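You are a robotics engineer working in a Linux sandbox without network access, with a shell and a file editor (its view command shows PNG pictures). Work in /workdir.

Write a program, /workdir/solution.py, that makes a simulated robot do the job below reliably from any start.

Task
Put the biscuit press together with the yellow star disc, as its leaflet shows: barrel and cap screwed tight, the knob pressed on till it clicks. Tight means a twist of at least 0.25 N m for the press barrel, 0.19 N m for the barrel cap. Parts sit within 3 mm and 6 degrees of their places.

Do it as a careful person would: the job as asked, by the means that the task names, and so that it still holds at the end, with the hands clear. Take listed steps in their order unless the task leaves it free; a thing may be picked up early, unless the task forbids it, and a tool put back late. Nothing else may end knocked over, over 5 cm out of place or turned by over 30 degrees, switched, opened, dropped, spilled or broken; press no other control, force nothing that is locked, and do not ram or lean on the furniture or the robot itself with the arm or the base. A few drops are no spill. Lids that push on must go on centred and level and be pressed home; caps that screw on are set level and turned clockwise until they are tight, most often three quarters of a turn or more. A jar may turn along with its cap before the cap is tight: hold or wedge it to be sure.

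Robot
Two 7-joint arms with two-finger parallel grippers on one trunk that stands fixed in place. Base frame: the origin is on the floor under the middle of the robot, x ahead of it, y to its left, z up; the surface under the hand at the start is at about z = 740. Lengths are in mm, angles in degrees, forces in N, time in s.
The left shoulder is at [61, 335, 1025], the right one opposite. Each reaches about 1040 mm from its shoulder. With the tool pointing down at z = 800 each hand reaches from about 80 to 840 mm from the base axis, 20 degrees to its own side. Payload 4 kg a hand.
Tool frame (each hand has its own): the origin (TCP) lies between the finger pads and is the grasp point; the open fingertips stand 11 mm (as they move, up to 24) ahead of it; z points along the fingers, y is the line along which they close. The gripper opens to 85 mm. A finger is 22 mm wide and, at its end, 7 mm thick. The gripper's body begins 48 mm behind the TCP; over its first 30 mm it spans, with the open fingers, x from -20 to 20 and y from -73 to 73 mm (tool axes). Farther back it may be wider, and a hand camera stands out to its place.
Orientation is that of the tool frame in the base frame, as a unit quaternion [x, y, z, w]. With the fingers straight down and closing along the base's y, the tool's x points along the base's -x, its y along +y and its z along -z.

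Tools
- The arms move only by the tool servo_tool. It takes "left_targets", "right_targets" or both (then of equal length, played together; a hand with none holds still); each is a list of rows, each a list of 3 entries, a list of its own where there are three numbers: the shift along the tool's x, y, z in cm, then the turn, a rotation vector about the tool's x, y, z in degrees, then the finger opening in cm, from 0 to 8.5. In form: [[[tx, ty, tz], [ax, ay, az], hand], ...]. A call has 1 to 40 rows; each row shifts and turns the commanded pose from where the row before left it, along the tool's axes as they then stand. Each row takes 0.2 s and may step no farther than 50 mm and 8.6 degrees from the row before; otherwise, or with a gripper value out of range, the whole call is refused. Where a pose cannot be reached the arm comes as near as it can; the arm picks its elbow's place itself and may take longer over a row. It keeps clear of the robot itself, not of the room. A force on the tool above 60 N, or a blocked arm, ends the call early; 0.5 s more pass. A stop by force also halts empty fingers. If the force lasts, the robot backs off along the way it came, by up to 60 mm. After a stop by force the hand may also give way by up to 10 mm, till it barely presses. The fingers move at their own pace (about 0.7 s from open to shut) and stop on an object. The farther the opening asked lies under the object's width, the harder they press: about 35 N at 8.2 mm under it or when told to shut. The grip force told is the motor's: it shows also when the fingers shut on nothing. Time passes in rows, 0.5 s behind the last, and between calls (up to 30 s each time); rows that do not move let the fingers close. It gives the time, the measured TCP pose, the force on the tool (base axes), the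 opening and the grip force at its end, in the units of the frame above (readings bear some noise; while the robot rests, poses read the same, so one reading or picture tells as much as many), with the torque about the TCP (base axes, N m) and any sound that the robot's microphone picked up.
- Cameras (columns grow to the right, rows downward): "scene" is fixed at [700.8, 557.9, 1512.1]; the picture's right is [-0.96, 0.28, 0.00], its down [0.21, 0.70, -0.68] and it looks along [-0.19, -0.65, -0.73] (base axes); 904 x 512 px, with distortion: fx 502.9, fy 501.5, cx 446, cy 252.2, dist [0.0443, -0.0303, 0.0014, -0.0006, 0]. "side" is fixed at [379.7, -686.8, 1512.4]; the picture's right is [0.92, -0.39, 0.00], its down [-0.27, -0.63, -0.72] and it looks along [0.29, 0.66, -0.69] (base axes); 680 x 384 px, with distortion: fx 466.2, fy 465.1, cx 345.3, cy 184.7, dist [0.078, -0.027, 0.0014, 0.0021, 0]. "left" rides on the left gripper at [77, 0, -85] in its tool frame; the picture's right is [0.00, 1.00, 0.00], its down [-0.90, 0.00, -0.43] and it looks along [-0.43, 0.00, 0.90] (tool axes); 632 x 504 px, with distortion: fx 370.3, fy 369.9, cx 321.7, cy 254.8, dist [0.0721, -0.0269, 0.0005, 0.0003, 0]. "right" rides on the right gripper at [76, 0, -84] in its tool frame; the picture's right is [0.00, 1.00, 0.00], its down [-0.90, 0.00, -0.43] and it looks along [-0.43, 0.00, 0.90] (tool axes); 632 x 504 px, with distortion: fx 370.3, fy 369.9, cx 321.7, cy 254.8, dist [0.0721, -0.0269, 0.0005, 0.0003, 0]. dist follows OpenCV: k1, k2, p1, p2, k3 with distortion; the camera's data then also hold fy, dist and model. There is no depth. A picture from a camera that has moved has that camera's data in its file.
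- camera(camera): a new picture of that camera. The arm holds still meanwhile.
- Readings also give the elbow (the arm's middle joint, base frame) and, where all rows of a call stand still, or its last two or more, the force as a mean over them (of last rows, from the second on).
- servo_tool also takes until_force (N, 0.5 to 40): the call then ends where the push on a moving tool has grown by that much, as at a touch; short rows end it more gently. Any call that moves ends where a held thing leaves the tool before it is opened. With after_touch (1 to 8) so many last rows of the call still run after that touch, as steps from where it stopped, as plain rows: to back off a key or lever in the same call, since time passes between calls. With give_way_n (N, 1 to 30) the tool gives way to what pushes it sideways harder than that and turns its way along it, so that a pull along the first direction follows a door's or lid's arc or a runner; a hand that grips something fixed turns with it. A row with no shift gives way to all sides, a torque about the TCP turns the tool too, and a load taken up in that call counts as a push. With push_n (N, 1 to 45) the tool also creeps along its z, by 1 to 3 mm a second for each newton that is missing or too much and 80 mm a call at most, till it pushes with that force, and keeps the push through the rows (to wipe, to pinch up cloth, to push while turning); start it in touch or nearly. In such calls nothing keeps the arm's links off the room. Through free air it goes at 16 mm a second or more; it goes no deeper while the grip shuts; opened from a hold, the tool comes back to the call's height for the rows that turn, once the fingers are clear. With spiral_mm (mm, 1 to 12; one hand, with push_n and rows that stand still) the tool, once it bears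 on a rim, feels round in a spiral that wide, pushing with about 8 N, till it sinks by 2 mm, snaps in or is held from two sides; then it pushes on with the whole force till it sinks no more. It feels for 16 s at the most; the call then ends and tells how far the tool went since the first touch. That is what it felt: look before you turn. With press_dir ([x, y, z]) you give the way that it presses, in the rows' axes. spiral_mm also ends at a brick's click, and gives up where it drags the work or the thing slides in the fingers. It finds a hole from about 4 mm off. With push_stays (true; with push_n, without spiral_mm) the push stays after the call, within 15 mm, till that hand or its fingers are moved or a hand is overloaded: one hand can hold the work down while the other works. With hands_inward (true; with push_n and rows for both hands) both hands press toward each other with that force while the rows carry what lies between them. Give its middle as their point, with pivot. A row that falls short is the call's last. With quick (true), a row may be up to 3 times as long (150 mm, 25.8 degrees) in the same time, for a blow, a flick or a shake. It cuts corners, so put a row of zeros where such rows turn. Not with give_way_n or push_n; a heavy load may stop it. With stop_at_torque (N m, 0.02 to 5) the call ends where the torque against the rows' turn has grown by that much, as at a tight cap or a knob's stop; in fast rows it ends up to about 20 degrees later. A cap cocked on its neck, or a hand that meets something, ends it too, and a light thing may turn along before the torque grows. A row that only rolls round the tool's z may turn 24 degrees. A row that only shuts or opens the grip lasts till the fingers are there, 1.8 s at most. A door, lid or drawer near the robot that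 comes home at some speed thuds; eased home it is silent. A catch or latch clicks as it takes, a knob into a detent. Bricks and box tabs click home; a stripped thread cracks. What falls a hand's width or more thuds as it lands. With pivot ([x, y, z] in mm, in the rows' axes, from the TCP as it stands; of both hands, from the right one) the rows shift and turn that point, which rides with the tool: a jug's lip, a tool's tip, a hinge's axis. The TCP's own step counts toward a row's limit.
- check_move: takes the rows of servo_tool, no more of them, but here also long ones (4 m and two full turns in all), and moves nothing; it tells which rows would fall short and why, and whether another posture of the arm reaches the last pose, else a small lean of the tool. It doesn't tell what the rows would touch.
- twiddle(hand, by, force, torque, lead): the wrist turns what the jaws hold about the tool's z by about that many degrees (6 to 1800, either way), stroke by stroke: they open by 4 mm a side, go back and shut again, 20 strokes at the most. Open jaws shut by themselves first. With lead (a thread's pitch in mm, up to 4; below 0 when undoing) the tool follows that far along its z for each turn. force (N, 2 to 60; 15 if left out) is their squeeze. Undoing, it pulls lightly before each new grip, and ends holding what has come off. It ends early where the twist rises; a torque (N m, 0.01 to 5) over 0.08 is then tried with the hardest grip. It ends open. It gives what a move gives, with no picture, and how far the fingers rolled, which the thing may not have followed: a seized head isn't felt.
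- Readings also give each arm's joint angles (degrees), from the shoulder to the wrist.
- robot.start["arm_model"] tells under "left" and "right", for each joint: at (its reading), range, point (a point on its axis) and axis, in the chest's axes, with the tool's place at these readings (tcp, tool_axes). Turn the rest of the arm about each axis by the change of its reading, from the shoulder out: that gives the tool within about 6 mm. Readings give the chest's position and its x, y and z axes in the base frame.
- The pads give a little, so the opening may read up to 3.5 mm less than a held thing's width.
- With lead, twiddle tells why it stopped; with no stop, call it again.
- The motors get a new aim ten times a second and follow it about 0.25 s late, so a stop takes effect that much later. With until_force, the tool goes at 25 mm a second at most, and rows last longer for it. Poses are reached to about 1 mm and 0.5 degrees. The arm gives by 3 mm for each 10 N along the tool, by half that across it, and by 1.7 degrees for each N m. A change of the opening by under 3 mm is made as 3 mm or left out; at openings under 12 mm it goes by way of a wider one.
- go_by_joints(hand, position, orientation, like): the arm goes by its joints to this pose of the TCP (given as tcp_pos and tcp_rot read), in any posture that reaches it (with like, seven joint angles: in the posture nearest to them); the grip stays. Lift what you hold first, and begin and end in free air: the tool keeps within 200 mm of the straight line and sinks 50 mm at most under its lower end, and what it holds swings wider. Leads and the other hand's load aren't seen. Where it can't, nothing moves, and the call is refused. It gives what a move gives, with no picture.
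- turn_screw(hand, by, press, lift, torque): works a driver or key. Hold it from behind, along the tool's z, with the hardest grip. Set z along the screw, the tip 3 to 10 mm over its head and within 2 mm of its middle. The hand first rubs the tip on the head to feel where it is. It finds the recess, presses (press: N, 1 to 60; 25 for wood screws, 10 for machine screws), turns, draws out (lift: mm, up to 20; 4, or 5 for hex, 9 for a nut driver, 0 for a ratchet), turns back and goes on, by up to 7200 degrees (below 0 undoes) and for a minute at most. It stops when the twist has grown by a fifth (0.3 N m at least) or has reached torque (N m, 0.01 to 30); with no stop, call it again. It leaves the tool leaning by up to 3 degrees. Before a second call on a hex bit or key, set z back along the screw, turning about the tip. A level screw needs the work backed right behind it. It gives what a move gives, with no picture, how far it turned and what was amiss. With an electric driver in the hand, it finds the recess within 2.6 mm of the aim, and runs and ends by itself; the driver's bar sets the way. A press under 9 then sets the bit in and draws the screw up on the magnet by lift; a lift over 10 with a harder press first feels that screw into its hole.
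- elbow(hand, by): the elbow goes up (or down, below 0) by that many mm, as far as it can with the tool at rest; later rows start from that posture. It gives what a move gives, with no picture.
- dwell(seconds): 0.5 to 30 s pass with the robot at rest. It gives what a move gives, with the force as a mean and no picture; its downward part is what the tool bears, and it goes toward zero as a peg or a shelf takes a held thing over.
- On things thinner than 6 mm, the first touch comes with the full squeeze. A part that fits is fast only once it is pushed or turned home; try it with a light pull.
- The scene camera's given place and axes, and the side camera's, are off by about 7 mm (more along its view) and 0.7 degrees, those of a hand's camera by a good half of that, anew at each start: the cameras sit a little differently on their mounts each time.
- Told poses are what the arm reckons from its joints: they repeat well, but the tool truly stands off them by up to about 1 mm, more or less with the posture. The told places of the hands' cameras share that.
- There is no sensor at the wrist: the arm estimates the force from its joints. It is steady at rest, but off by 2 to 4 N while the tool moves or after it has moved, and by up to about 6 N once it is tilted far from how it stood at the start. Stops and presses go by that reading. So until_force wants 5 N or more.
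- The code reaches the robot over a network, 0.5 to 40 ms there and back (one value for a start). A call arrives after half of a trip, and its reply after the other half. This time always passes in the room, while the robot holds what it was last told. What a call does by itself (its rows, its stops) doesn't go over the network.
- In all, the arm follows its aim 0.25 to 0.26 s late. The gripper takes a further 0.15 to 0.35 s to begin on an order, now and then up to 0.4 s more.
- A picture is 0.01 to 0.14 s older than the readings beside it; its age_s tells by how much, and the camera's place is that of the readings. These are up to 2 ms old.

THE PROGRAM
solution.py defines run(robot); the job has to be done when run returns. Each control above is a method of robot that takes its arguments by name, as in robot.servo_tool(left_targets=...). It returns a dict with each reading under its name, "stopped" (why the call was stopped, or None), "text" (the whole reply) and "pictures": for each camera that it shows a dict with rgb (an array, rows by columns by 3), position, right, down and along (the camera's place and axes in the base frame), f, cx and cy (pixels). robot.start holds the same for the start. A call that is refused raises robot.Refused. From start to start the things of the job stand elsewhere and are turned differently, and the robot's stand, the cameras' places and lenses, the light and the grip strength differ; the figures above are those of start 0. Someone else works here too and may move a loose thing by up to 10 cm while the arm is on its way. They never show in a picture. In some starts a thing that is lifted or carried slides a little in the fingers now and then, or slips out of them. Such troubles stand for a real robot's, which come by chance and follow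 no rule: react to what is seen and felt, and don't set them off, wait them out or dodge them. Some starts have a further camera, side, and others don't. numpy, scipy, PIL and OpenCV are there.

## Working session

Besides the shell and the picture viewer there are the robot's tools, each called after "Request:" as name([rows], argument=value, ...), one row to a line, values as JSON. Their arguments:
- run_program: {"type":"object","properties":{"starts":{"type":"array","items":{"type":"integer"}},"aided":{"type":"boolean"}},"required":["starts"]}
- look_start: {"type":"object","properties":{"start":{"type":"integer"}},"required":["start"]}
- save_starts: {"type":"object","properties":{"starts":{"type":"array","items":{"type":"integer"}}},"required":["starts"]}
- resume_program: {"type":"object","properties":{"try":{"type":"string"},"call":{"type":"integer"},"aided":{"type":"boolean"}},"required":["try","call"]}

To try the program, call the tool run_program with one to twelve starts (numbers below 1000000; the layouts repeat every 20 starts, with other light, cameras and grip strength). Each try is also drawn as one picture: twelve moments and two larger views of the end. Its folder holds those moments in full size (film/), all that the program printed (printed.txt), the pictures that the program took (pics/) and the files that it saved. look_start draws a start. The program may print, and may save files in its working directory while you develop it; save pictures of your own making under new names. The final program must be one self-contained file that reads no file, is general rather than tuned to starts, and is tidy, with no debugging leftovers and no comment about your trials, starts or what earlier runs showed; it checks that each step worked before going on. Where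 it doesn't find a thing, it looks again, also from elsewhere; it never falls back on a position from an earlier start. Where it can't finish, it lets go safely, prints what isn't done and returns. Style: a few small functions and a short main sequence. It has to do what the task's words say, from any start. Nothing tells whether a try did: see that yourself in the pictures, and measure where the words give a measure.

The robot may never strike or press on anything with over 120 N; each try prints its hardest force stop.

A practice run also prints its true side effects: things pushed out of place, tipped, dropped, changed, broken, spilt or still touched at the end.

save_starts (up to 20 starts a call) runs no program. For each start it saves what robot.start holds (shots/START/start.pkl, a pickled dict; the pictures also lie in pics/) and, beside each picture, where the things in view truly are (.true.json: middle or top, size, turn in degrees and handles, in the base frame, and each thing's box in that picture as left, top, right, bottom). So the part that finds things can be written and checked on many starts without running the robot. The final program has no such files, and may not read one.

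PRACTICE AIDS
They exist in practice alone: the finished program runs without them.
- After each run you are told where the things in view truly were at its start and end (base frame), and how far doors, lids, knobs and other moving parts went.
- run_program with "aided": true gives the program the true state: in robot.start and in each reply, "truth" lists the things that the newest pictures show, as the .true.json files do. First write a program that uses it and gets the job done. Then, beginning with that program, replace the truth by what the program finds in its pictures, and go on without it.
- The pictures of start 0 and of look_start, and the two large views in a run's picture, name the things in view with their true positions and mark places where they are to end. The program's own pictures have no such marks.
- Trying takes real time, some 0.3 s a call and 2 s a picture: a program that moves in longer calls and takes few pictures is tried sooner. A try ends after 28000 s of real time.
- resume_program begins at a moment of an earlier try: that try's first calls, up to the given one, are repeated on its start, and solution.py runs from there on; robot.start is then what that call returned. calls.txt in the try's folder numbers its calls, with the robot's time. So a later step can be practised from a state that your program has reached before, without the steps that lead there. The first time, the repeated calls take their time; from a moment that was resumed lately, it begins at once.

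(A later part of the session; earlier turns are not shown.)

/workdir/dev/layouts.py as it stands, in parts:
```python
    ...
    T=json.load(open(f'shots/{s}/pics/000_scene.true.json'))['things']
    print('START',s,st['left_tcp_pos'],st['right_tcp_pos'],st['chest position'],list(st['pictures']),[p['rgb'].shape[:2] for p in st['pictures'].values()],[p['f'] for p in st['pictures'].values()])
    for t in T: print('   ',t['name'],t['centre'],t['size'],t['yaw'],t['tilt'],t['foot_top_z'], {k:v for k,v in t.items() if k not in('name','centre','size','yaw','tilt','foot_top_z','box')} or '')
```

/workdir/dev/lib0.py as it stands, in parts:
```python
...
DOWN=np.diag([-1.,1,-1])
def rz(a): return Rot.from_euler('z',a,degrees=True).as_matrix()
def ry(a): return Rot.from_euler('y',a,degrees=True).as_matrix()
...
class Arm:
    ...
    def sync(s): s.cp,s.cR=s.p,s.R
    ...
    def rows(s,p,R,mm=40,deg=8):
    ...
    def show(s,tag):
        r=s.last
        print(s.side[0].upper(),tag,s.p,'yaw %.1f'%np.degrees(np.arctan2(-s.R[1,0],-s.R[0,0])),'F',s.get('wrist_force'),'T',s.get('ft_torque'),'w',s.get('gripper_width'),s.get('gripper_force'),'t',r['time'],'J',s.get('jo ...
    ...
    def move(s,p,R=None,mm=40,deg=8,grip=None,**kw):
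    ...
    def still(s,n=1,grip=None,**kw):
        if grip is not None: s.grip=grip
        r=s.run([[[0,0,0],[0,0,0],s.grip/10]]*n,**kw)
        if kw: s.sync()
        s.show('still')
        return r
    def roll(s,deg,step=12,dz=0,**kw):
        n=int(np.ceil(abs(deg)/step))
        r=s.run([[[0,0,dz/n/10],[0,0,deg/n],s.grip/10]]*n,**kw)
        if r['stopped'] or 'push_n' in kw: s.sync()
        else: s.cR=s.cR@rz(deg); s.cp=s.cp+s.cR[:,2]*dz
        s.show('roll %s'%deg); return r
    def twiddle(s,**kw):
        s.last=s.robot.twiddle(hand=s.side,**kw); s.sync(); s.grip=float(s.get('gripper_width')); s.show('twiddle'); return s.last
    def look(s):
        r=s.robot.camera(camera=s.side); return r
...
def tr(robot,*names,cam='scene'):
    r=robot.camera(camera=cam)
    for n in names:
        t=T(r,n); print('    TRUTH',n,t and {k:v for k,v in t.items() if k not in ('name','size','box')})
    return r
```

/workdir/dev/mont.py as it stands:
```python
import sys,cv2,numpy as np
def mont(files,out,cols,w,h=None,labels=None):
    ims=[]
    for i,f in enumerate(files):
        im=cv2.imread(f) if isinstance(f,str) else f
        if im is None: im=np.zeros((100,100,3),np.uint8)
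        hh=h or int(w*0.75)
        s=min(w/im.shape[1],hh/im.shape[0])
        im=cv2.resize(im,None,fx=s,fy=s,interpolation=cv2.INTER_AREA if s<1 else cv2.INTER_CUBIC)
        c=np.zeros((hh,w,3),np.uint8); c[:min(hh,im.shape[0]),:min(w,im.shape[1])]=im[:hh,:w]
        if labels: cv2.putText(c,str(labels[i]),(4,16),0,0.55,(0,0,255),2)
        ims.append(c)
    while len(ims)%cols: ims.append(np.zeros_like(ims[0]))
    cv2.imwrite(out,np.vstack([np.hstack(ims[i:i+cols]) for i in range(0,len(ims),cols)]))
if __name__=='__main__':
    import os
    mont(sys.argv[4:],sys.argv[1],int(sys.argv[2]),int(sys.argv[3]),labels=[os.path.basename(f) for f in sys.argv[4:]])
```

```bash
cd /workdir; cat dev/lib0.py > solution.py; cat >> solution.py <<'E'
def run(robot):
    R=Arm(robot,'right'); L=Arm(robot,'left')
    L.move([450,250,1050],DOWN)
    R.move([450,-100,930],DOWN,grip=58)
    L.move([450,150,1020],rz(-90)@ry(-64.5)@DOWN)
    L.look()
    R.move([450,-100,930],rz(-90)@DOWN); L.look()
    R.still(1,grip=85); L.look()
    R.still(1,grip=46); L.look()
    R.still(1,grip=10); L.look()
    R.move([450,-100,930],rz(-180)@DOWN); L.look()
    R.move([450,-100,930],rz(-270)@DOWN,grip=58); L.look()
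    print(robot.check_move(left_targets=[[[0,0,30],[0,0,0],8.5]]))
E
```

```text
(no output)
```

Request:
run_program(starts=[0])

```text
start 0: the program ran to its end; ended at 21 s after 17 calls; force stops 0; side effects: none; picture: runs/007_start0/film.png
truly, at the start (base frame, mm): biscuit press foot middle [582.0, -317.0, 752.0], turned -86.0 degrees; yellow star disc middle [625.0, -225.0, 761.0], turned 90.0 degrees; press plunger middle [691.0, 64.0, 813.0], turned -171.0 degrees; press barrel middle [503.0, -102.0, 763.0], turned 157.0 degrees; barrel cap middle [651.0, 244.0, 750.0], turned 109.0 degrees; plunger knob middle [511.0, 40.0, 754.0], turned 77.0 degrees; pink flower disc middle [547.0, -225.0, 761.0], turned 90.0 degrees; disc rest middle [625.0, -225.0, 749.0], turned -180.0 degrees; green clover disc middle [703.0, -225.0, 761.0], turned 90.0 degrees; pressing block middle [530.0, 385.0, 752.0], turned 90.0 degrees; pressing block middle [620.0, 385.0, 752.0], turned 90.0 degrees; biscuit press leaflet middle [845.0, -260.0, 873.0], turned -89.0 degrees
truly, at the end (base frame, mm): biscuit press foot middle [582.0, -317.0, 752.0], turned -86.0 degrees; yellow star disc middle [625.0, -225.0, 761.0], turned 90.0 degrees; press plunger middle [691.0, 64.0, 813.0], turned -171.0 degrees; press barrel middle [503.0, -102.0, 763.0], turned 157.0 degrees; barrel cap middle [651.0, 244.0, 750.0], turned 109.0 degrees; plunger knob middle [511.0, 40.0, 754.0], turned 77.0 degrees; pink flower disc middle [547.0, -225.0, 761.0], turned 90.0 degrees; disc rest middle [625.0, -225.0, 749.0], turned -180.0 degrees; green clover disc middle [703.0, -225.0, 761.0], turned 90.0 degrees; pressing block middle [530.0, 385.0, 752.0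], turned 90.0 degrees; biscuit press leaflet middle [845.0, -260.0, 873.0], turned -89.0 degrees; thrust collar middle [705.0, 385.0, 744.0], turned 90.0 degrees; strainer plate middle [540.0, 490.0, 748.0], turned 90.0 degrees
L move [ 450.  250. 1050.] [ 450.2  249.9 1050.3] yaw 0.2 F [1.  1.7 0. ] T [-0.19  0.27  0.07] w 85.3 0.1 t 1.5 J [-10  15 -28  90   7  76 161] 
R move [ 450. -100.  930.] [449.4 -99.9 929.5] yaw -0.1 F [-0.8 -2.1 -0.8] T [ 0.2   0.12 -0.12] w 58.5 0.0 t 3.4 J [ -8  43 -66  94  41  71 113] 
L move [ 450.  150. 1020.] [ 448.4  155.6 1023.1] yaw -77.3 F [-1.3  3.3 -1.2] T [-0.31 -0.13  0.02] w 85.3 0.1 t 7.8 J [ -14  113 -175  114   82  115  175] left hand out of reach, approached as far as the arm can: row 14 (row 14: joint 3, 7 at its end (1 is at the shoulder); short by 7.0 mm and 8.0 degrees)
R move [ 450. -100.  930.] [450.5 -99.6 930.4] yaw -90.0 F [ 0.5 -1.4  0.6] T [ 0.08  0.03 -0.12] w 58.5 0.1 t 10.8 J [  3  33 -43  94  25  63  37] 
R still [ 450.1 -100.   930.1] yaw -90.0 F [ 1.  -1.1  1.5] T [ 0.1   0.16 -0.11] w 85.3 0.0 t 11.9 J [  3  33 -43  94  25  63  37] 
R still [ 450.1 -100.   930.1] yaw -90.0 F [ 0.9 -1.2  1.5] T [ 0.13  0.14 -0.12] w 46.3 0.2 t 13.2 J [  3  33 -43  94  25  63  37] 
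R still [ 450.1 -100.   930.1] yaw -90.0 F [ 1.1 -1.1  1.4] T [ 0.1   0.17 -0.11] w 10.4 0.0 t 14.6 J [  3  33 -43  94  25  63  37] 
R move [ 450. -100.  930.] [ 449.6 -100.5  930.3] yaw -179.9 F [0.2 0.4 1.5] T [ 0.    0.21 -0.23] w 10.4 0.0 t 17.6 J [ 16  28 -20  95  10  59 -40] 
R move [ 450. -100.  930.] [ 450.1 -100.6  930. ] yaw 89.8 F [ 0.8 -2.4  2.2] T [ 0.29  0.18 -0.1 ] w 58.5 0.0 t 20.5 J [  31   26    1   95   -1   59 -120] 
{'stopped': None, 'text': 'left hand would fall short: row 1 (row 1: joint 3, 6, 7 at its end (1 is at the shoulder); short by 240.0 mm and 0.0 degrees; another posture of the arm reaches the last pose)', 'left hand would fall short': 'row 1 (row 1: joint 3, 6, 7 at its end (1 is at the shoulder); short by 240.0 mm and 0.0 degrees; another posture of the arm reaches the last pose)', 'pictures': {}}
```

```bash
cd /workdir; cat > dev/cam.py <<'E'
import json,cv2,numpy as np
class Cam:
    def __init__(s,f):
        s.d=d=json.load(open(f[:-4]+'.json')); s.im=cv2.imread(f)
        s.p=np.array(d['position']); s.R=np.array([d['right'],d['down'],d['along']]).T
        s.K=np.array([[d['f'],0,d['cx']],[0,d['fy'],d['cy']],[0,0,1]]); s.dist=np.array(d['dist'],float)
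    def proj(s,P):
        P=np.asarray(P,float); Q=(P.reshape(-1,3)-s.p)@s.R
        x,y=Q[:,0]/Q[:,2],Q[:,1]/Q[:,2]; r=x*x+y*y; k1,k2,p1,p2,k3=s.dist
        g=1+k1*r+k2*r*r
        u=x*g+2*p1*x*y+p2*(r+2*x*x); v=y*g+p1*(r+2*y*y)+2*p2*x*y
        return np.stack([u*s.K[0,0]+s.K[0,2],v*s.K[1,1]+s.K[1,2]],-1).reshape(P.shape[:-1]+(2,))
    def ortho(s,o,a,b,ra,rb,k):
        A,B=np.meshgrid(np.arange(*ra,1/k),np.arange(*rb,1/k))
        uv=s.proj(np.array(o)+A[...,None]*np.array(a)+B[...,None]*np.array(b)).astype(np.float32)
        return cv2.remap(s.im,uv[...,0],uv[...,1],cv2.INTER_CUBIC)
def grid(im,ra,rb,k,step=20):
    im=im.copy()
    for a in range(ra[0],ra[1],step):
        x=int((a-ra[0])*k); im[::3,x]=(0,0,255); cv2.putText(im,str(a),(x+1,12),0,0.4,(0,0,255),1)
    for b in range(rb[0],rb[1],step):
        y=int((b-rb[0])*k); im[y,::3]=(0,0,255); cv2.putText(im,str(b),(1,y+12),0,0.4,(0,0,255),1)
    return im
E
ls runs/007_start0/pics | grep png; python3 -c "
import sys,glob; sys.path.insert(0,'dev')
from cam import *
fs=sorted(glob.glob('runs/007_start0/pics/*left.png'))[1:]
ims=[]
for f in [fs[0],fs[1],fs[2],fs[4]]:
    c=Cam(f); im=c.ortho([450,-100,930],[-1,0,0],[0,0,-1],(-120,120),(-240,40),2)
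    im=(255*(im/255.)**0.6).astype(np.uint8)
    ims.append(grid(im,(-120,120),(-240,40),2))
cv2.imwrite('dev/m1.png',np.hstack(ims))
"
```

```text
000_left.png
000_right.png
000_scene.png
000_side.png
005_left.png
007_left.png
009_left.png
012_left.png
014_left.png
016_left.png
019_left.png
```

View /workdir/dev/m1.png

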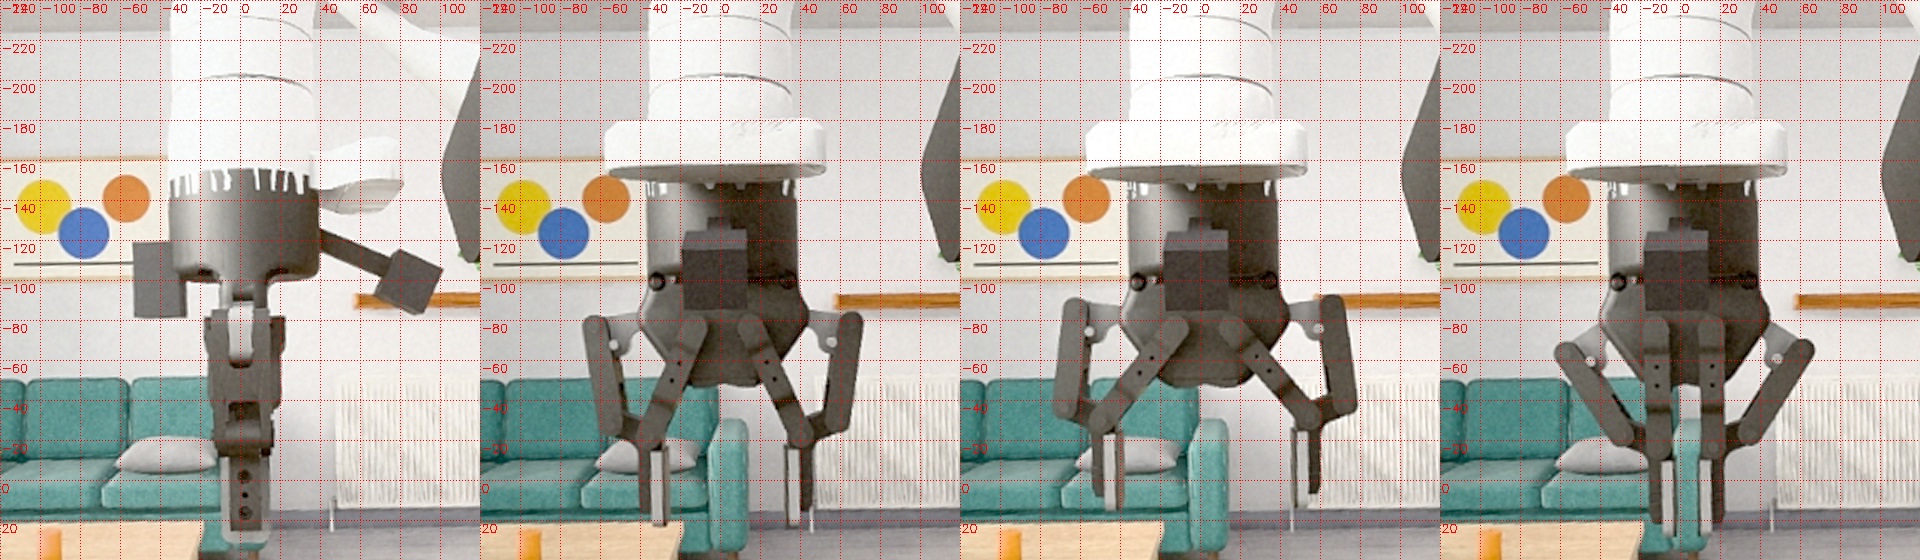

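```bash
cd /workdir; cat >> dev/lib0.py <<'E'
def joints(A,p,R,like=None):
    kw={} if like is None else dict(like=list(map(float,like)))
    A.last=A.robot.go_by_joints(hand=A.side,position=list(map(float,p)),orientation=list(Rot.from_matrix(R).as_quat()),**kw)
    A.cp,A.cR=np.array(p,float),R; A.show('joints')
E
cat dev/lib0.py > solution.py; cat >> solution.py <<'E'
def run(robot):
    R=Arm(robot,'right'); L=Arm(robot,'left')
    R.grip=0
    R.still(1,grip=70); R.sync()
    R.move(R.cp+[0,0,30]); R.sync()
    f=np.array([640,-74,740.])
    R.move(f+[0,0,132],rz(-100)@DOWN)
    R.move(f+[0,0,132],rz(-15)@DOWN)
    az=-60
    H=rz(az+180)@ry(65)@DOWN
    g=f+[0,0,18]-H[:,2]*11
    joints(L,g-H[:,2]*100+[0,0,120],H,like=[30,40,0,110,0,-30,-90])
    L.move(g-H[:,2]*70,H,grip=80); L.look()
    print(robot.check_move(left_targets=L.rows(g,H))['text'])
    L.move(g,H,mm=10); L.look()
    L.still(1,grip=0); tr(robot,'press barrel','foot'); robot.camera(camera='side')
    for a in (30,60,90,120,150): print(a,robot.check_move(right_targets=R.rows(R.cp,R.cR@rz(a)))['text'])
    for k in range(2):
        R.twiddle(by=720,force=20,torque=0.4,lead=2.5); tr(robot,'press barrel','foot'); L.still(2)
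E
```

```text
(no output)
```

Request:
resume_program(try="runs/004_start5", call=101, aided=true)

```text
start 5: the program ran to its end; ended at 195 s after 24 calls; force stops 0; side effects: bp foot is still touched; picture: runs/008_start5/film.png
truly, at the start (base frame, mm): biscuit press foot middle [638.0, -73.0, 752.0], turned -77.0 degrees; yellow star disc middle [694.0, -295.0, 761.0], turned 78.0 degrees; press plunger middle [778.0, 93.0, 813.0], turned -135.0 degrees; press barrel middle [494.0, -139.0, 763.0], turned -30.0 degrees; barrel cap middle [479.0, -22.0, 750.0], turned -105.0 degrees; plunger knob middle [733.0, -197.0, 754.0], turned -58.0 degrees; pressing block middle [580.0, 335.0, 752.0], turned 90.0 degrees; pink flower disc middle [618.0, -279.0, 761.0], turned 78.0 degrees; pressing block middle [670.0, 335.0, 752.0], turned 90.0 degrees; disc rest middle [694.0, -295.0, 749.0], turned 168.0 degrees
truly, at the end (base frame, mm): biscuit press foot middle [640.0, -74.0, 753.0], turned -88.0 degrees; yellow star disc middle [641.0, -74.0, 755.0], turned 68.0 degrees; press plunger middle [778.0, 93.0, 813.0], turned -135.0 degrees; press barrel middle [640.0, -74.0, 815.0], turned -169.0 degrees; barrel cap middle [479.0, -22.0, 750.0], turned -105.0 degrees; plunger knob middle [733.0, -197.0, 754.0], turned -58.0 degrees; pink flower disc middle [618.0, -279.0, 761.0], turned 78.0 degrees; disc rest middle [694.0, -295.0, 749.0], turned 168.0 degrees; green clover disc middle [770.0, -312.0, 761.0], turned 78.0 degrees; carton leaflet middle [936.0, 130.0, 873.0], turned 90.0 degrees; biscuit press leaflet middle [930.0, -314.0, 873.0], turned -92.0 degrees; pressing block middle [670.0, 335.0, 752.0], turned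 90.0 degrees; pressing block middle [580.0, 335.0, 752.0], turned 90.0 degrees; thrust collar middle [755.0, 335.0, 744.0], turned 90.0 degrees
.  893.1] yaw -179.9 F [-0.2  0.9  1.2] T [-0.1  -0.16 -0.03] w 70.4 0.0 t 102.6 J [  48   66   76   55  118  -93 -175] 
R move [640. -74. 872.] [639.5 -73.9 872.4] yaw -100.0 F [-1.  -0.5  1.3] T [-0.01 -0.14  0.07] w 70.4 0.0 t 105.1 J [ 46  63  65  57 126 -86 -97] 
R move [640. -74. 872.] [639.7 -73.1 873.1] yaw -15.1 F [0.  0.6 2.3] T [-0.19 -0.11  0.06] w 70.4 0.0 t 107.8 J [ 43  59  51  57 137 -80 -17] 
L joints [589.8  13.1 925.2] yaw 119.4 F [-1.8  0.4 -0.5] T [-0.16 -0.12  0.05] w 85.2 0.0 t 118.6 J [ 31  43  29 117  61 -68 -33] 
L move [603.29 -10.42 792.23] [603.1 -10.1 791.6] yaw 119.6 F [-0.4  3.   0.1] T [-0.06 -0.07 -0.26] w 80.4 0.0 t 119.9 J [ 30  63  24 111  48 -74 -22] 
every row is in reach
L move [635.02 -65.37 762.65] [634.9 -65.8 762. ] yaw 119.5 F [-0.8  3.3 -1.4] T [-0.57 -0.19 -0.15] w 80.4 0.0 t 122.0 J [ 34  68  22 101  43 -67 -26] 
L still [635.  -65.4 762.3] yaw 119.9 F [-0.3  4.  -1.5] T [-0.61 -0.22 -0.39] w 57.6 24.6 t 124.0 J [ 34  68  22 101  43 -67 -26] 
    TRUTH press barrel {'centre': [640.0, -74.0, 818.0], 'yaw': 10.0, 'tilt': 0, 'foot_top_z': [761.0, 876.0]}
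    TRUTH foot {'centre': [640.0, -74.0, 753.0], 'yaw': -87.0, 'tilt': 0, 'foot_top_z': [740.0, 765.0]}
30 every row is in reach
60 every row is in reach
90 every row is in reach
120 every row is in reach
150 every row is in reach
R twiddle [640.1 -73.7 870.2] yaw -18.2 F [0.1 0.1 1.6] T [-0.06 -0.13  0.09] w 69.6 0.1 t 180.0 J [ 44  59  51  58 138 -79 -20] fingers rolled: 513.0 | strokes: 6 | stopped: the twist at the wrist rose to the torque asked for
    TRUTH press barrel {'centre': [640.0, -74.0, 815.0], 'yaw': -165.0, 'tilt': 0, 'foot_top_z': [757.0, 872.0]}
    TRUTH foot {'centre': [640.0, -74.0, 753.0], 'yaw': -87.0, 'tilt': 0, 'foot_top_z': [740.0, 765.0]}
L still [635.1 -65.8 762.3] yaw 120.1 F [-0.9  1.4  0.1] T [-0.07 -0.03 -0.09] w 57.6 24.3 t 180.9 J [ 34  68  22 101  43 -67 -26] 
R twiddle [639.9 -74.1 870.6] yaw -23.4 F [-0.7  0.8  0.8] T [-0.16 -0.19  0.12] w 68.4 0.0 t 193.9 J [ 44  59  52  57 137 -80 -25] fingers rolled: 1.0 | strokes: 2 | stopped: the twist at the wrist rose to the torque asked for
    TRUTH press barrel {'centre': [640.0, -74.0, 815.0], 'yaw': -169.0, 'tilt': 0, 'foot_top_z': [757.0, 872.0]}
    TRUTH foot {'centre': [640.0, -74.0, 753.0], 'yaw': -88.0, 'tilt': 0, 'foot_top_z': [740.0, 765.0]}
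L still [635.1 -65.8 762.3] yaw 120.1 F [-0.1  2.7  0.9] T [-0.12  0.03 -0.16] w 57.6 24.4 t 194.8 J [ 34  68  22 101  43 -67 -26]
```

View /workdir/runs/008_start5/film.png

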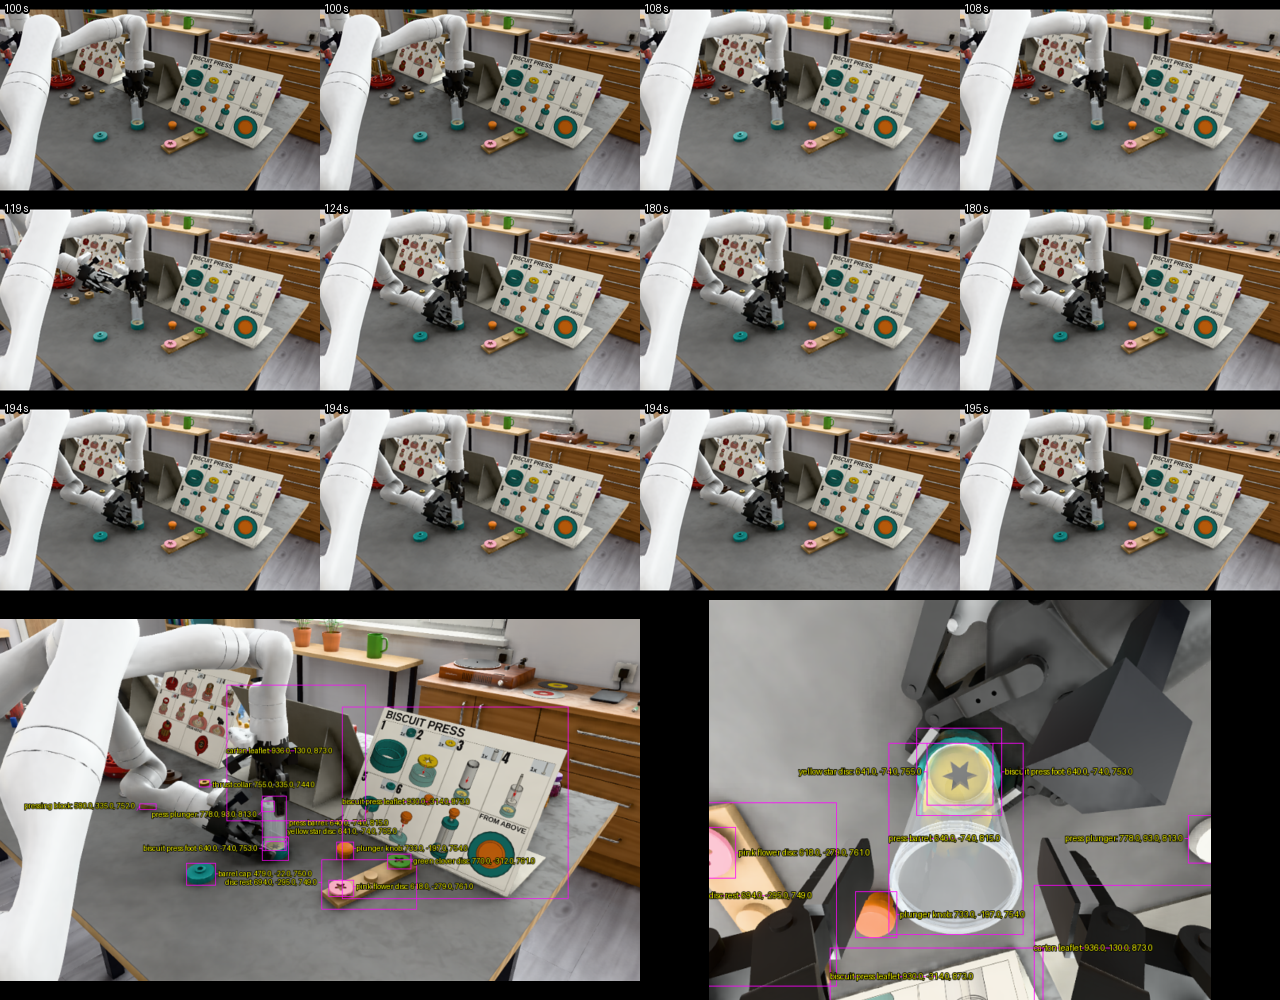

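```bash
cd /workdir; tail -25 runs/008_start5/calls.txt | tr '\n' ';'; ls runs/008_start5/pics | grep png | tr '\n' ' '
```

```text
101 100.1 s camera;102 101.9 s servo_tool;103 102.6 s servo_tool;104 105.1 s servo_tool;105 107.8 s servo_tool;106 118.6 s go_by_joints;107 119.9 s servo_tool;108 119.9 s camera;109 120.0 s check_move;110 122.0 s servo_tool;111 122.1 s camera;112 124.0 s servo_tool;113 124.0 s camera;114 124.1 s camera;115 124.1 s check_move;116 124.1 s check_move;117 124.1 s check_move;118 124.1 s check_move;119 124.1 s check_move;120 180.0 s twiddle;121 180.0 s camera;122 180.9 s servo_tool;123 193.9 s twiddle;124 193.9 s camera;125 194.8 s servo_tool;122_scene.png 131_left.png 134_left.png 136_scene.png 137_side.png 145_scene.png 149_scene.png 
```

```bash
cd /workdir; python3 -c "
import sys,glob; sys.path.insert(0,'dev')
from cam import *
d='runs/002_start0/pics/'
def crop(f,x0,y0,x1,y1,k): return cv2.resize(cv2.imread(d+f)[y0:y1,x0:x1],None,fx=k,fy=k,interpolation=cv2.INTER_CUBIC)
from mont import mont
mont([crop('029_left.png',270,65,370,165,5),crop('029_left.png',280,290,350,360,7),crop('025_left.png',255,235,375,345,4),crop('035_left.png',240,200,395,330,3),crop('032_left.png',235,190,395,350,3),crop('010_right.png',245,200,405,360,3),crop('019_right.png',175,190,305,320,4),crop('017_right.png',265,290,385,400,4)],'dev/m1.png',4,480,480)
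"
cat dev/lib0.py > solution.py; cat >> solution.py <<'E'
def run(robot):
    R=Arm(robot,'right'); L=Arm(robot,'left')
    f=np.array([640,-74,740.])
    R.move(R.cp+[0,0,100]); R.sync()
    R.move([500,-300,1000],rz(-20)@DOWN)
    L.still(1,grip=80); L.move(L.cp-L.cR[:,2]*70); L.move(L.cp+[0,0,150])
    joints(L,[550,100,1000],DOWN,like=[10,40,-20,80,10,60,140])
    p=np.array([778,93,740.])
    Rp=rz(-10)@ry(-15)@DOWN
    L.move(p+[0,0,230],Rp,grip=40); L.look()
    L.move(p+[0,0,144]-Rp[:,2]*4,Rp); L.look(); L.still(1,grip=0); L.look()
    L.move(L.cp+[0,0,30]); L.look(); tr(robot,'plunger')
    off=L.cp-(p+[0,0,30])
    L.move(p+off+[-100,-50,160]); L.move(f+off+[0,0,150]); L.look()
    L.move(f+off+[0,0,120],mm=2,until_force=6); L.look()
    L.move(f+off+[0,0,10],mm=5,until_force=6); L.look(); tr(robot,'press plunger','press barrel')
    L.still(1,grip=30); L.move(L.cp+[0,0,60]); L.look(); tr(robot,'press plunger','press barrel')
    L.move([500,200,1000],DOWN)
    c=np.array([479,-22,740.]); Rc=rz(-15)@DOWN
    R.move(c+[0,0,230],Rc,grip=75); R.move(c+[0,0,60]); R.look(); R.move(c+[0,0,22]); R.still(1,grip=0); R.look()
    R.move(c+[0,0,220]); R.move(f+[0,0,200]); R.look()
    R.move(f+[0,0,130],mm=2,until_force=6); R.look(); tr(robot,'barrel cap','press plunger')
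    R.still(1,grip=70); tr(robot,'barrel cap','press plunger')
E
```

```text
(no output)
```

View /workdir/dev/m1.png

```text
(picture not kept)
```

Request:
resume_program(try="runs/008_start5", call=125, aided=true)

```text
start 5: the program ran to its end; ended at 253 s after 42 calls; force stops 0; side effects: none; picture: runs/009_start5/film.png
truly, at the start (base frame, mm): biscuit press foot middle [638.0, -73.0, 752.0], turned -77.0 degrees; yellow star disc middle [694.0, -295.0, 761.0], turned 78.0 degrees; press plunger middle [778.0, 93.0, 813.0], turned -135.0 degrees; press barrel middle [494.0, -139.0, 763.0], turned -30.0 degrees; barrel cap middle [479.0, -22.0, 750.0], turned -105.0 degrees; plunger knob middle [733.0, -197.0, 754.0], turned -58.0 degrees; pressing block middle [580.0, 335.0, 752.0], turned 90.0 degrees; pink flower disc middle [618.0, -279.0, 761.0], turned 78.0 degrees; pressing block middle [670.0, 335.0, 752.0], turned 90.0 degrees; disc rest middle [694.0, -295.0, 749.0], turned 168.0 degrees
truly, at the end (base frame, mm): biscuit press foot middle [639.0, -74.0, 752.0], turned -88.0 degrees; yellow star disc middle [640.0, -74.0, 754.0], turned 68.0 degrees; press plunger middle [640.0, -74.0, 830.0], turned -135.0 degrees; press barrel middle [639.0, -74.0, 814.0], turned -169.0 degrees; barrel cap middle [639.0, -74.0, 877.0], turned -105.0 degrees; plunger knob middle [733.0, -197.0, 754.0], turned -58.0 degrees; pink flower disc middle [618.0, -279.0, 761.0], turned 78.0 degrees; disc rest middle [694.0, -295.0, 749.0], turned 168.0 degrees; pressing block middle [580.0, 335.0, 752.0], turned 90.0 degrees; green clover disc middle [770.0, -312.0, 761.0], turned 78.0 degrees; pressing block middle [670.0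, 335.0, 752.0], turned 90.0 degrees; strainer plate middle [590.0, 440.0, 748.0], turned 90.0 degrees; carton leaflet middle [936.0, 130.0, 873.0], turned 90.0 degrees; biscuit press leaflet middle [930.0, -314.0, 873.0], turned -92.0 degrees; thrust collar middle [755.0, 335.0, 744.0], turned 90.0 degrees; pressing plate middle [710.0, 440.0, 753.0], turned 90.0 degrees
entre': [640.0, -74.0, 814.0], 'yaw': -169.0, 'tilt': 0, 'foot_top_z': [757.0, 872.0]}
L still [638.5 -73.7 905.1] yaw -9.9 F [-1.1  2.  -0.6] T [-0.4  -0.28 -0.21] w 30.0 0.1 t 231.1 J [ 30  53 -20  53  26  64 140] 
L move [638.98 -73.82 965.4 ] [637.9 -73.9 965. ] yaw -10.0 F [ 0.5  0.5 -1.6] T [ 0.13  0.   -0.09] w 30.0 0.0 t 232.1 J [ 31  51 -21  46  25  73 143] 
    TRUTH press plunger {'centre': [640.0, -74.0, 830.0], 'yaw': -135.0, 'tilt': 0, 'foot_top_z': [757.0, 904.0]}
    TRUTH press barrel {'centre': [640.0, -74.0, 814.0], 'yaw': -169.0, 'tilt': 0, 'foot_top_z': [757.0, 872.0]}
L move [ 500.  200. 1000.] [499.6 200.6 999.7] yaw -0.1 F [-0.2  0.3 -2.6] T [ 0.07 -0.15  0.1 ] w 30.0 0.1 t 234.4 J [ -1  25 -27  86  12  71 153] 
R move [479. -22. 970.] [478.7 -22.4 970.3] yaw -14.9 F [0.4 0.8 0. ] T [-0.14 -0.09  0.03] w 75.6 0.1 t 236.5 J [ 66  39  55  78 148 -78 -26] 
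R move [479. -22. 800.] [479.9 -23.6 800.5] yaw -14.9 F [-0.9  2.   1. ] T [-0.31 -0.21  0.04] w 75.6 0.0 t 238.0 J [ 63  52  48  91 137 -58 -17] 
R move [479. -22. 762.] [480.  -24.2 763.2] yaw -14.9 F [-0.8  0.3  0.4] T [-0.06 -0.14 -0.09] w 75.6 0.2 t 238.8 J [ 62  55  45  92 134 -53 -15] 
R still [479.6 -24.2 763. ] yaw -14.9 F [-1.7  0.4  1. ] T [-0.06 -0.27 -0.12] w 56.8 24.9 t 240.6 J [ 62  55  45  92 134 -53 -15] 
R move [479. -22. 960.] [479.1 -22.5 960.1] yaw -14.9 F [-0.4  0.9  0.5] T [-0.14 -0.15 -0.03] w 56.8 25.3 t 242.9 J [ 66  40  55  80 148 -77 -26] 
R move [640. -74. 940.] [640.2 -74.3 941.7] yaw -14.9 F [0.7 0.7 0.8] T [-0.23  0.07 -0.09] w 56.8 24.9 t 245.1 J [ 41  55  50  49 142 -88 -20] 
R move [640. -74. 870.] [640.4 -74.5 890.5] yaw -14.9 F [-0.8  1.5  1. ] T [-0.38 -0.11 -0.02] w 56.8 24.4 t 251.5 J [ 42  57  49  55 140 -82 -18] stopped in row 29 (right hand): the force on the tool changed by as much as was asked; the commanded pose now lies on the row's line, as far along as the tool got
    TRUTH barrel cap {'centre': [639.0, -74.0, 877.0], 'yaw': -105.0, 'tilt': 0, 'foot_top_z': [867.0, 887.0]}
    TRUTH press plunger {'centre': [640.0, -74.0, 830.0], 'yaw': -135.0, 'tilt': 0, 'foot_top_z': [757.0, 904.0]}
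R still [640.4 -74.5 890.4] yaw -14.9 F [-0.8  1.6  0.5] T [-0.3  -0.1  -0.02] w 70.4 0.1 t 252.6 J [ 42  57  49  55 140 -82 -18] 
    TRUTH barrel cap {'centre': [639.0, -74.0, 877.0], 'yaw': -105.0, 'tilt': 0, 'foot_top_z': [867.0, 887.0]}
    TRUTH press plunger {'centre': [640.0, -74.0, 830.0], 'yaw': -135.0, 'tilt': 0, 'foot_top_z': [757.0, 904.0]}
```

```bash
cd /workdir; d=$(ls -d runs/* | tail -1); echo $d; cut -c1-260 $d/printed.txt | head -20; ls $d/pics | grep png | tr '\n' ' '; tail -3 $d/calls.txt
```

```text
runs/009_start5
R move [639.8 -73.9 970.6] [639.7 -73.6 969.7] yaw -23.4 F [-1.1  1.3  0.6] T [-0.29 -0.17 -0.01] w 68.4 0.1 t 196.7 J [ 41  54  53  46 140 -93 -29] 
R move [ 500. -300. 1000.] [ 501.2 -301.3 1001.6] yaw -19.8 F [-0.5  0.8  0.9] T [-0.23 -0.07  0.02] w 68.4 0.0 t 199.3 J [ 43  28  61  91 155 -76   1] 
L still [635.  -66.  762.5] yaw 119.9 F [0.5 2.9 0.9] T [-0.17  0.1  -0.21] w 80.0 0.0 t 200.6 J [ 34  68  22 101  43 -67 -26] 
L move [603.44 -10.85 792.04] [603.3 -11.1 792.2] yaw 120.1 F [-0.4  1.7 -1.3] T [-0.2  -0.11 -0.09] w 80.0 0.1 t 201.7 J [ 30  63  24 111  48 -74 -22] 
L move [603.44 -10.85 942.04] [602.6 -10.2 942.4] yaw 120.0 F [ 0.   1.6 -0.6] T [-0.28  0.01 -0.1 ] w 80.0 0.1 t 203.0 J [ 33  41  28 113  61 -63 -38] 
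L joints [549.8 100.1 999.7] yaw -0.0 F [-0.4  0.5 -1.8] T [-0.09 -0.31 -0.08] w 80.0 0.0 t 212.9 J [ 13  36 -23  68  14  79 145] 
L move [778.  93. 970.] [778.   93.4 970.2] yaw -9.8 F [-0.7 -0.6 -1.4] T [-0.09 -0.15 -0.15] w 40.0 0.0 t 214.6 J [ 16  62 -22  22  22  83 166] 
L move [776.98  93.18 887.86] [776.4  93.3 887.2] yaw -9.8 F [ 0.3  0.3 -0.9] T [-0.03 -0.03 -0.02] w 40.0 0.2 t 215.9 J [ 13  62 -21  38  23  68 162] 
L still [776.3  93.2 888.1] yaw -9.8 F [-0.2  0.5 -0.4] T [-0.07 -0.08 -0.03] w 10.0 25.4 t 217.2 J [ 13  62 -21  38  23  68 163] 
L move [776.98  93.18 917.86] [777.   93.7 916.6] yaw -9.8 F [ 1.   1.8 -2.3] T [-0.25 -0.03 -0.23] w 10.0 24.6 t 217.9 J [ 14  61 -21  33  23  73 164] 
    TRUTH plunger {'centre': [779.0, 93.0, 842.0], 'yaw': -135.0, 'tilt': 0, 'foot_top_z': [768.0, 915.0]}
L move [ 676.98   43.18 1047.86] [ 676.8   43.7 1047.6] yaw -9.8 F [ 0.4 -0.1  0.2] T [-0.03  0.01 -0.19] w 10.0 23.8 t 219.6 J [ 19  45 -22  43  22  81 156] 
L move [ 638.98  -73.82 1037.86] [ 639.2  -73.  1037.6] yaw -9.9 F [ 0.1  0.6 -0.7] T [-0.04 -0.08 -0.08] w 10.0 24.9 t 220.9 J [ 33  52 -20  32  24  86 147] 
L move [ 638.98  -73.82 1007.86] [ 638.9  -73.9 1008.5] yaw -9.9 F [ 0.5 -1.2 -0.2] T [ 0.24 -0.01  0.  ] w 10.0 24.5 t 224.7 J [ 32  51 -20  38  24  80 145] 
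L move [638.98 -73.82 897.86] [639.3 -74.  905.4] yaw -9.9 F [-0.3  2.2  0.4] T [-0.4  -0.21 -0.14] w 10.0 24.7 t 229.9 J [ 30  54 -20  52  26  64 140] stopped in row 22 (left hand): the force on the tool changed by as much as was asked; the commanded pose now
    TRUTH press plunger {'centre': [641.0, -74.0, 831.0], 'yaw': -135.0, 'tilt': 0, 'foot_top_z': [757.0, 904.0]}
    TRUTH press barrel {'centre': [640.0, -74.0, 814.0], 'yaw': -169.0, 'tilt': 0, 'foot_top_z': [757.0, 872.0]}
L still [638.5 -73.7 905.1] yaw -9.9 F [-1.1  2.  -0.6] T [-0.4  -0.28 -0.21] w 30.0 0.1 t 231.1 J [ 30  53 -20  53  26  64 140] 
L move [638.98 -73.82 965.4 ] [637.9 -73.9 965. ] yaw -10.0 F [ 0.5  0.5 -1.6] T [ 0.13  0.   -0.09] w 30.0 0.0 t 232.1 J [ 31  51 -21  46  25  73 143] 
    TRUTH press plunger {'centre': [640.0, -74.0, 830.0], 'yaw': -135.0, 'tilt': 0, 'foot_top_z': [757.0, 904.0]}
160_left.png 162_left.png 164_left.png 166_left.png 167_scene.png 170_left.png 172_left.png 175_left.png 176_scene.png 179_left.png 180_scene.png 184_right.png 187_right.png 191_right.png 193_right.png 194_scene.png 196_scene.png 165 251.5 s camera
166 252.6 s servo_tool
167 252.7 s camera
```

```bash
cd /workdir; cat dev/lib0.py > solution.py; cat >> solution.py <<'E'
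def run(robot):
    R=Arm(robot,'right'); L=Arm(robot,'left')
    f=np.array([639.5,-74,740.])
    R.move(R.cp+[0,0,30]); R.sync(); R.look()
    az=-60
    H=rz(az+180)@ry(65)@DOWN
    g=f+[0,0,18]-H[:,2]*11
    joints(L,g-H[:,2]*100+[0,0,120],H,like=[30,40,0,110,0,-30,-90])
    L.move(g-H[:,2]*70,H,grip=80); L.look()
    L.move(g,H,mm=10)
    L.still(1,grip=0)
    R.move(f+[0,0,143],rz(-15)@DOWN); R.look()
    R.twiddle(by=1080,force=20,torque=0.3,lead=2.5); tr(robot,'barrel cap','press barrel','foot'); L.still(2)
    R.move(R.cp+[0,0,1]); R.sync()
    R.still(3,grip=0); L.still(2)
    for i in range(8):
        R.roll(2,step=0.5); L.still(2);  tr(robot,'barrel cap','press barrel','foot')
    R.still(2,grip=70); L.still(2)
    R.move(R.cp+[0,0,100]); R.sync(); R.look()
    L.still(1,grip=80); L.move(L.cp-L.cR[:,2]*70); L.move(L.cp+[0,0,150]-[0,-100,0])
    k=np.array([733,-197,740.]); Rk=rz(-15)@DOWN
    R.move(k+[0,0,220],Rk,grip=55); R.move(k+[0,0,60]); R.look(); R.move(k+[0,0,32]); R.still(1,grip=0); R.look()
    R.move(k+[0,0,220]); R.move(f+[0,0,215]); R.look()
    R.move(f+[0,0,170],mm=1.5,until_force=6); R.look(); tr(robot,'knob','press plunger')
    R.still(3,push_n=20,spiral_mm=3); R.look(); tr(robot,'knob','press plunger')
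E
```

```text
(no output)
```

Request:
resume_program(try="runs/009_start5", call=167, aided=true)

```text
start 5: the program ran to its end; ended at 402 s after 61 calls; force stops 0; side effects: bp knob is still touched; picture: runs/010_start5/film.png
truly, at the start (base frame, mm): biscuit press foot middle [638.0, -73.0, 752.0], turned -77.0 degrees; yellow star disc middle [694.0, -295.0, 761.0], turned 78.0 degrees; press plunger middle [778.0, 93.0, 813.0], turned -135.0 degrees; press barrel middle [494.0, -139.0, 763.0], turned -30.0 degrees; barrel cap middle [479.0, -22.0, 750.0], turned -105.0 degrees; plunger knob middle [733.0, -197.0, 754.0], turned -58.0 degrees; pressing block middle [580.0, 335.0, 752.0], turned 90.0 degrees; pink flower disc middle [618.0, -279.0, 761.0], turned 78.0 degrees; pressing block middle [670.0, 335.0, 752.0], turned 90.0 degrees; disc rest middle [694.0, -295.0, 749.0], turned 168.0 degrees
truly, at the end (base frame, mm): biscuit press foot middle [640.0, -75.0, 753.0], turned -87.0 degrees; yellow star disc middle [641.0, -75.0, 755.0], turned 68.0 degrees; press plunger middle [641.0, -74.0, 831.0], turned -134.0 degrees; press barrel middle [640.0, -75.0, 814.0], turned -170.0 degrees; barrel cap middle [640.0, -75.0, 872.0], turned -106.0 degrees; plunger knob middle [642.0, -74.0, 910.0], turned -59.0 degrees; pink flower disc middle [618.0, -279.0, 761.0], turned 78.0 degrees; disc rest middle [694.0, -295.0, 749.0], turned 168.0 degrees; pressing block middle [580.0, 335.0, 752.0], turned 90.0 degrees; green clover disc middle [770.0, -312.0, 761.0], turned 78.0 degrees; pressing block middle [670.0, 335.0, 752.0], turned 90.0 degrees; thrust collar middle [755.0, 335.0, 744.0], turned 90.0 degrees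; carton leaflet middle [936.0, 130.0, 873.0], turned 90.0 degrees; biscuit press leaflet middle [930.0, -314.0, 873.0], turned -92.0 degrees; strainer plate middle [590.0, 440.0, 748.0], turned 90.0 degrees; pressing plate middle [710.0, 440.0, 753.0], turned 90.0 degrees
.02 -0.05] w 57.6 24.3 t 363.8 J [ 28  66  14 100  45 -63 -21] 
R move [639.8 -74.6 979.6] [638.9 -75.5 979.8] yaw -28.7 F [-0.9  0.4  0.1] T [ 0.   -0.17  0.  ] w 70.4 0.0 t 364.9 J [ 40  54  53  45 139 -94 -35] 
L still [634.2 -65.8 762.6] yaw 120.2 F [-0.4  2.   1.4] T [-0.21  0.02  0.01] w 80.0 0.1 t 366.2 J [ 28  66  14 100  45 -63 -21] 
L move [602.79 -10.42 792.23] [602.  -11.7 792.1] yaw 120.1 F [-0.4  1.9 -1.5] T [-0.33 -0.22 -0.08] w 80.0 0.2 t 367.1 J [ 24  61  15 111  49 -68 -16] 
L move [602.79  89.58 942.23] [602.3  89.5 942.7] yaw 120.2 F [-0.7  1.7 -2.2] T [-0.27 -0.2  -0.17] w 80.0 0.1 t 368.6 J [ 15  40  22 116  72 -68 -33] 
R move [ 733. -197.  960.] [ 733.7 -195.3  959.5] yaw -14.8 F [-0.1  1.5  0.8] T [-0.12 -0.15  0.11] w 55.2 0.2 t 370.7 J [  16   66   48   14  135 -105  -20] 
R move [ 733. -197.  800.] [ 733.6 -195.9  798.7] yaw -14.8 F [1.  0.4 1.4] T [-0.03  0.02  0.09] w 55.2 0.0 t 372.2 J [ 24  71  49  40 134 -82 -10] 
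R move [ 733. -197.  772.] [ 734.6 -196.1  771.6] yaw -14.8 F [-0.9  1.6 -0.2] T [-0.32 -0.16  0.12] w 55.2 0.1 t 373.7 J [ 25  72  49  42 133 -79  -9] 
R still [ 734.6 -196.2  771.6] yaw -14.8 F [-0.8  1.7 -0.3] T [-0.33 -0.15  0.13] w 35.6 24.7 t 374.8 J [ 25  72  49  42 133 -79  -9] 
R move [ 733. -197.  960.] [ 734.6 -195.4  959.3] yaw -14.8 F [-0.5  0.4  0.6] T [-0.05 -0.24  0.09] w 35.6 24.8 t 377.1 J [  16   66   50   14  133 -105  -20] 
R move [639.5 -74.  955. ] [640.6 -73.  954.3] yaw -14.8 F [-1.3  0.6  0.9] T [-0.04 -0.37  0.1 ] w 35.6 25.4 t 379.2 J [ 41  55  52  47 140 -91 -21] 
R move [639.5 -74.  910. ] [640.9 -73.9 927. ] yaw -14.8 F [-0.2  1.3  2. ] T [-0.18 -0.13  0.06] w 35.6 24.9 t 384.4 J [ 42  56  51  51 140 -87 -19] stopped in row 23 (right hand): the force on the tool changed by as much as was asked; the commanded pose now lies on the row's line, as far along as the tool got
    TRUTH knob {'centre': [640.0, -74.0, 910.0], 'yaw': -58.0, 'tilt': 0, 'foot_top_z': [895.0, 925.0]}
    TRUTH press plunger {'centre': [640.0, -75.0, 830.0], 'yaw': -135.0, 'tilt': 0, 'foot_top_z': [757.0, 904.0]}
R still [642.5 -73.5 926.9] yaw -15.9 F [-1.1  0.7  8.5] T [-0.11  0.07  0.05] w 35.6 25.1 t 401.6 J [ 41  56  52  50 139 -87 -20] the right tool went since the first touch: [1.8, 0.0, 0.0]
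    TRUTH knob {'centre': [642.0, -74.0, 910.0], 'yaw': -59.0, 'tilt': 0, 'foot_top_z': [895.0, 924.0]}
    TRUTH press plunger {'centre': [641.0, -74.0, 831.0], 'yaw': -134.0, 'tilt': 1, 'foot_top_z': [757.0, 904.0]}
```

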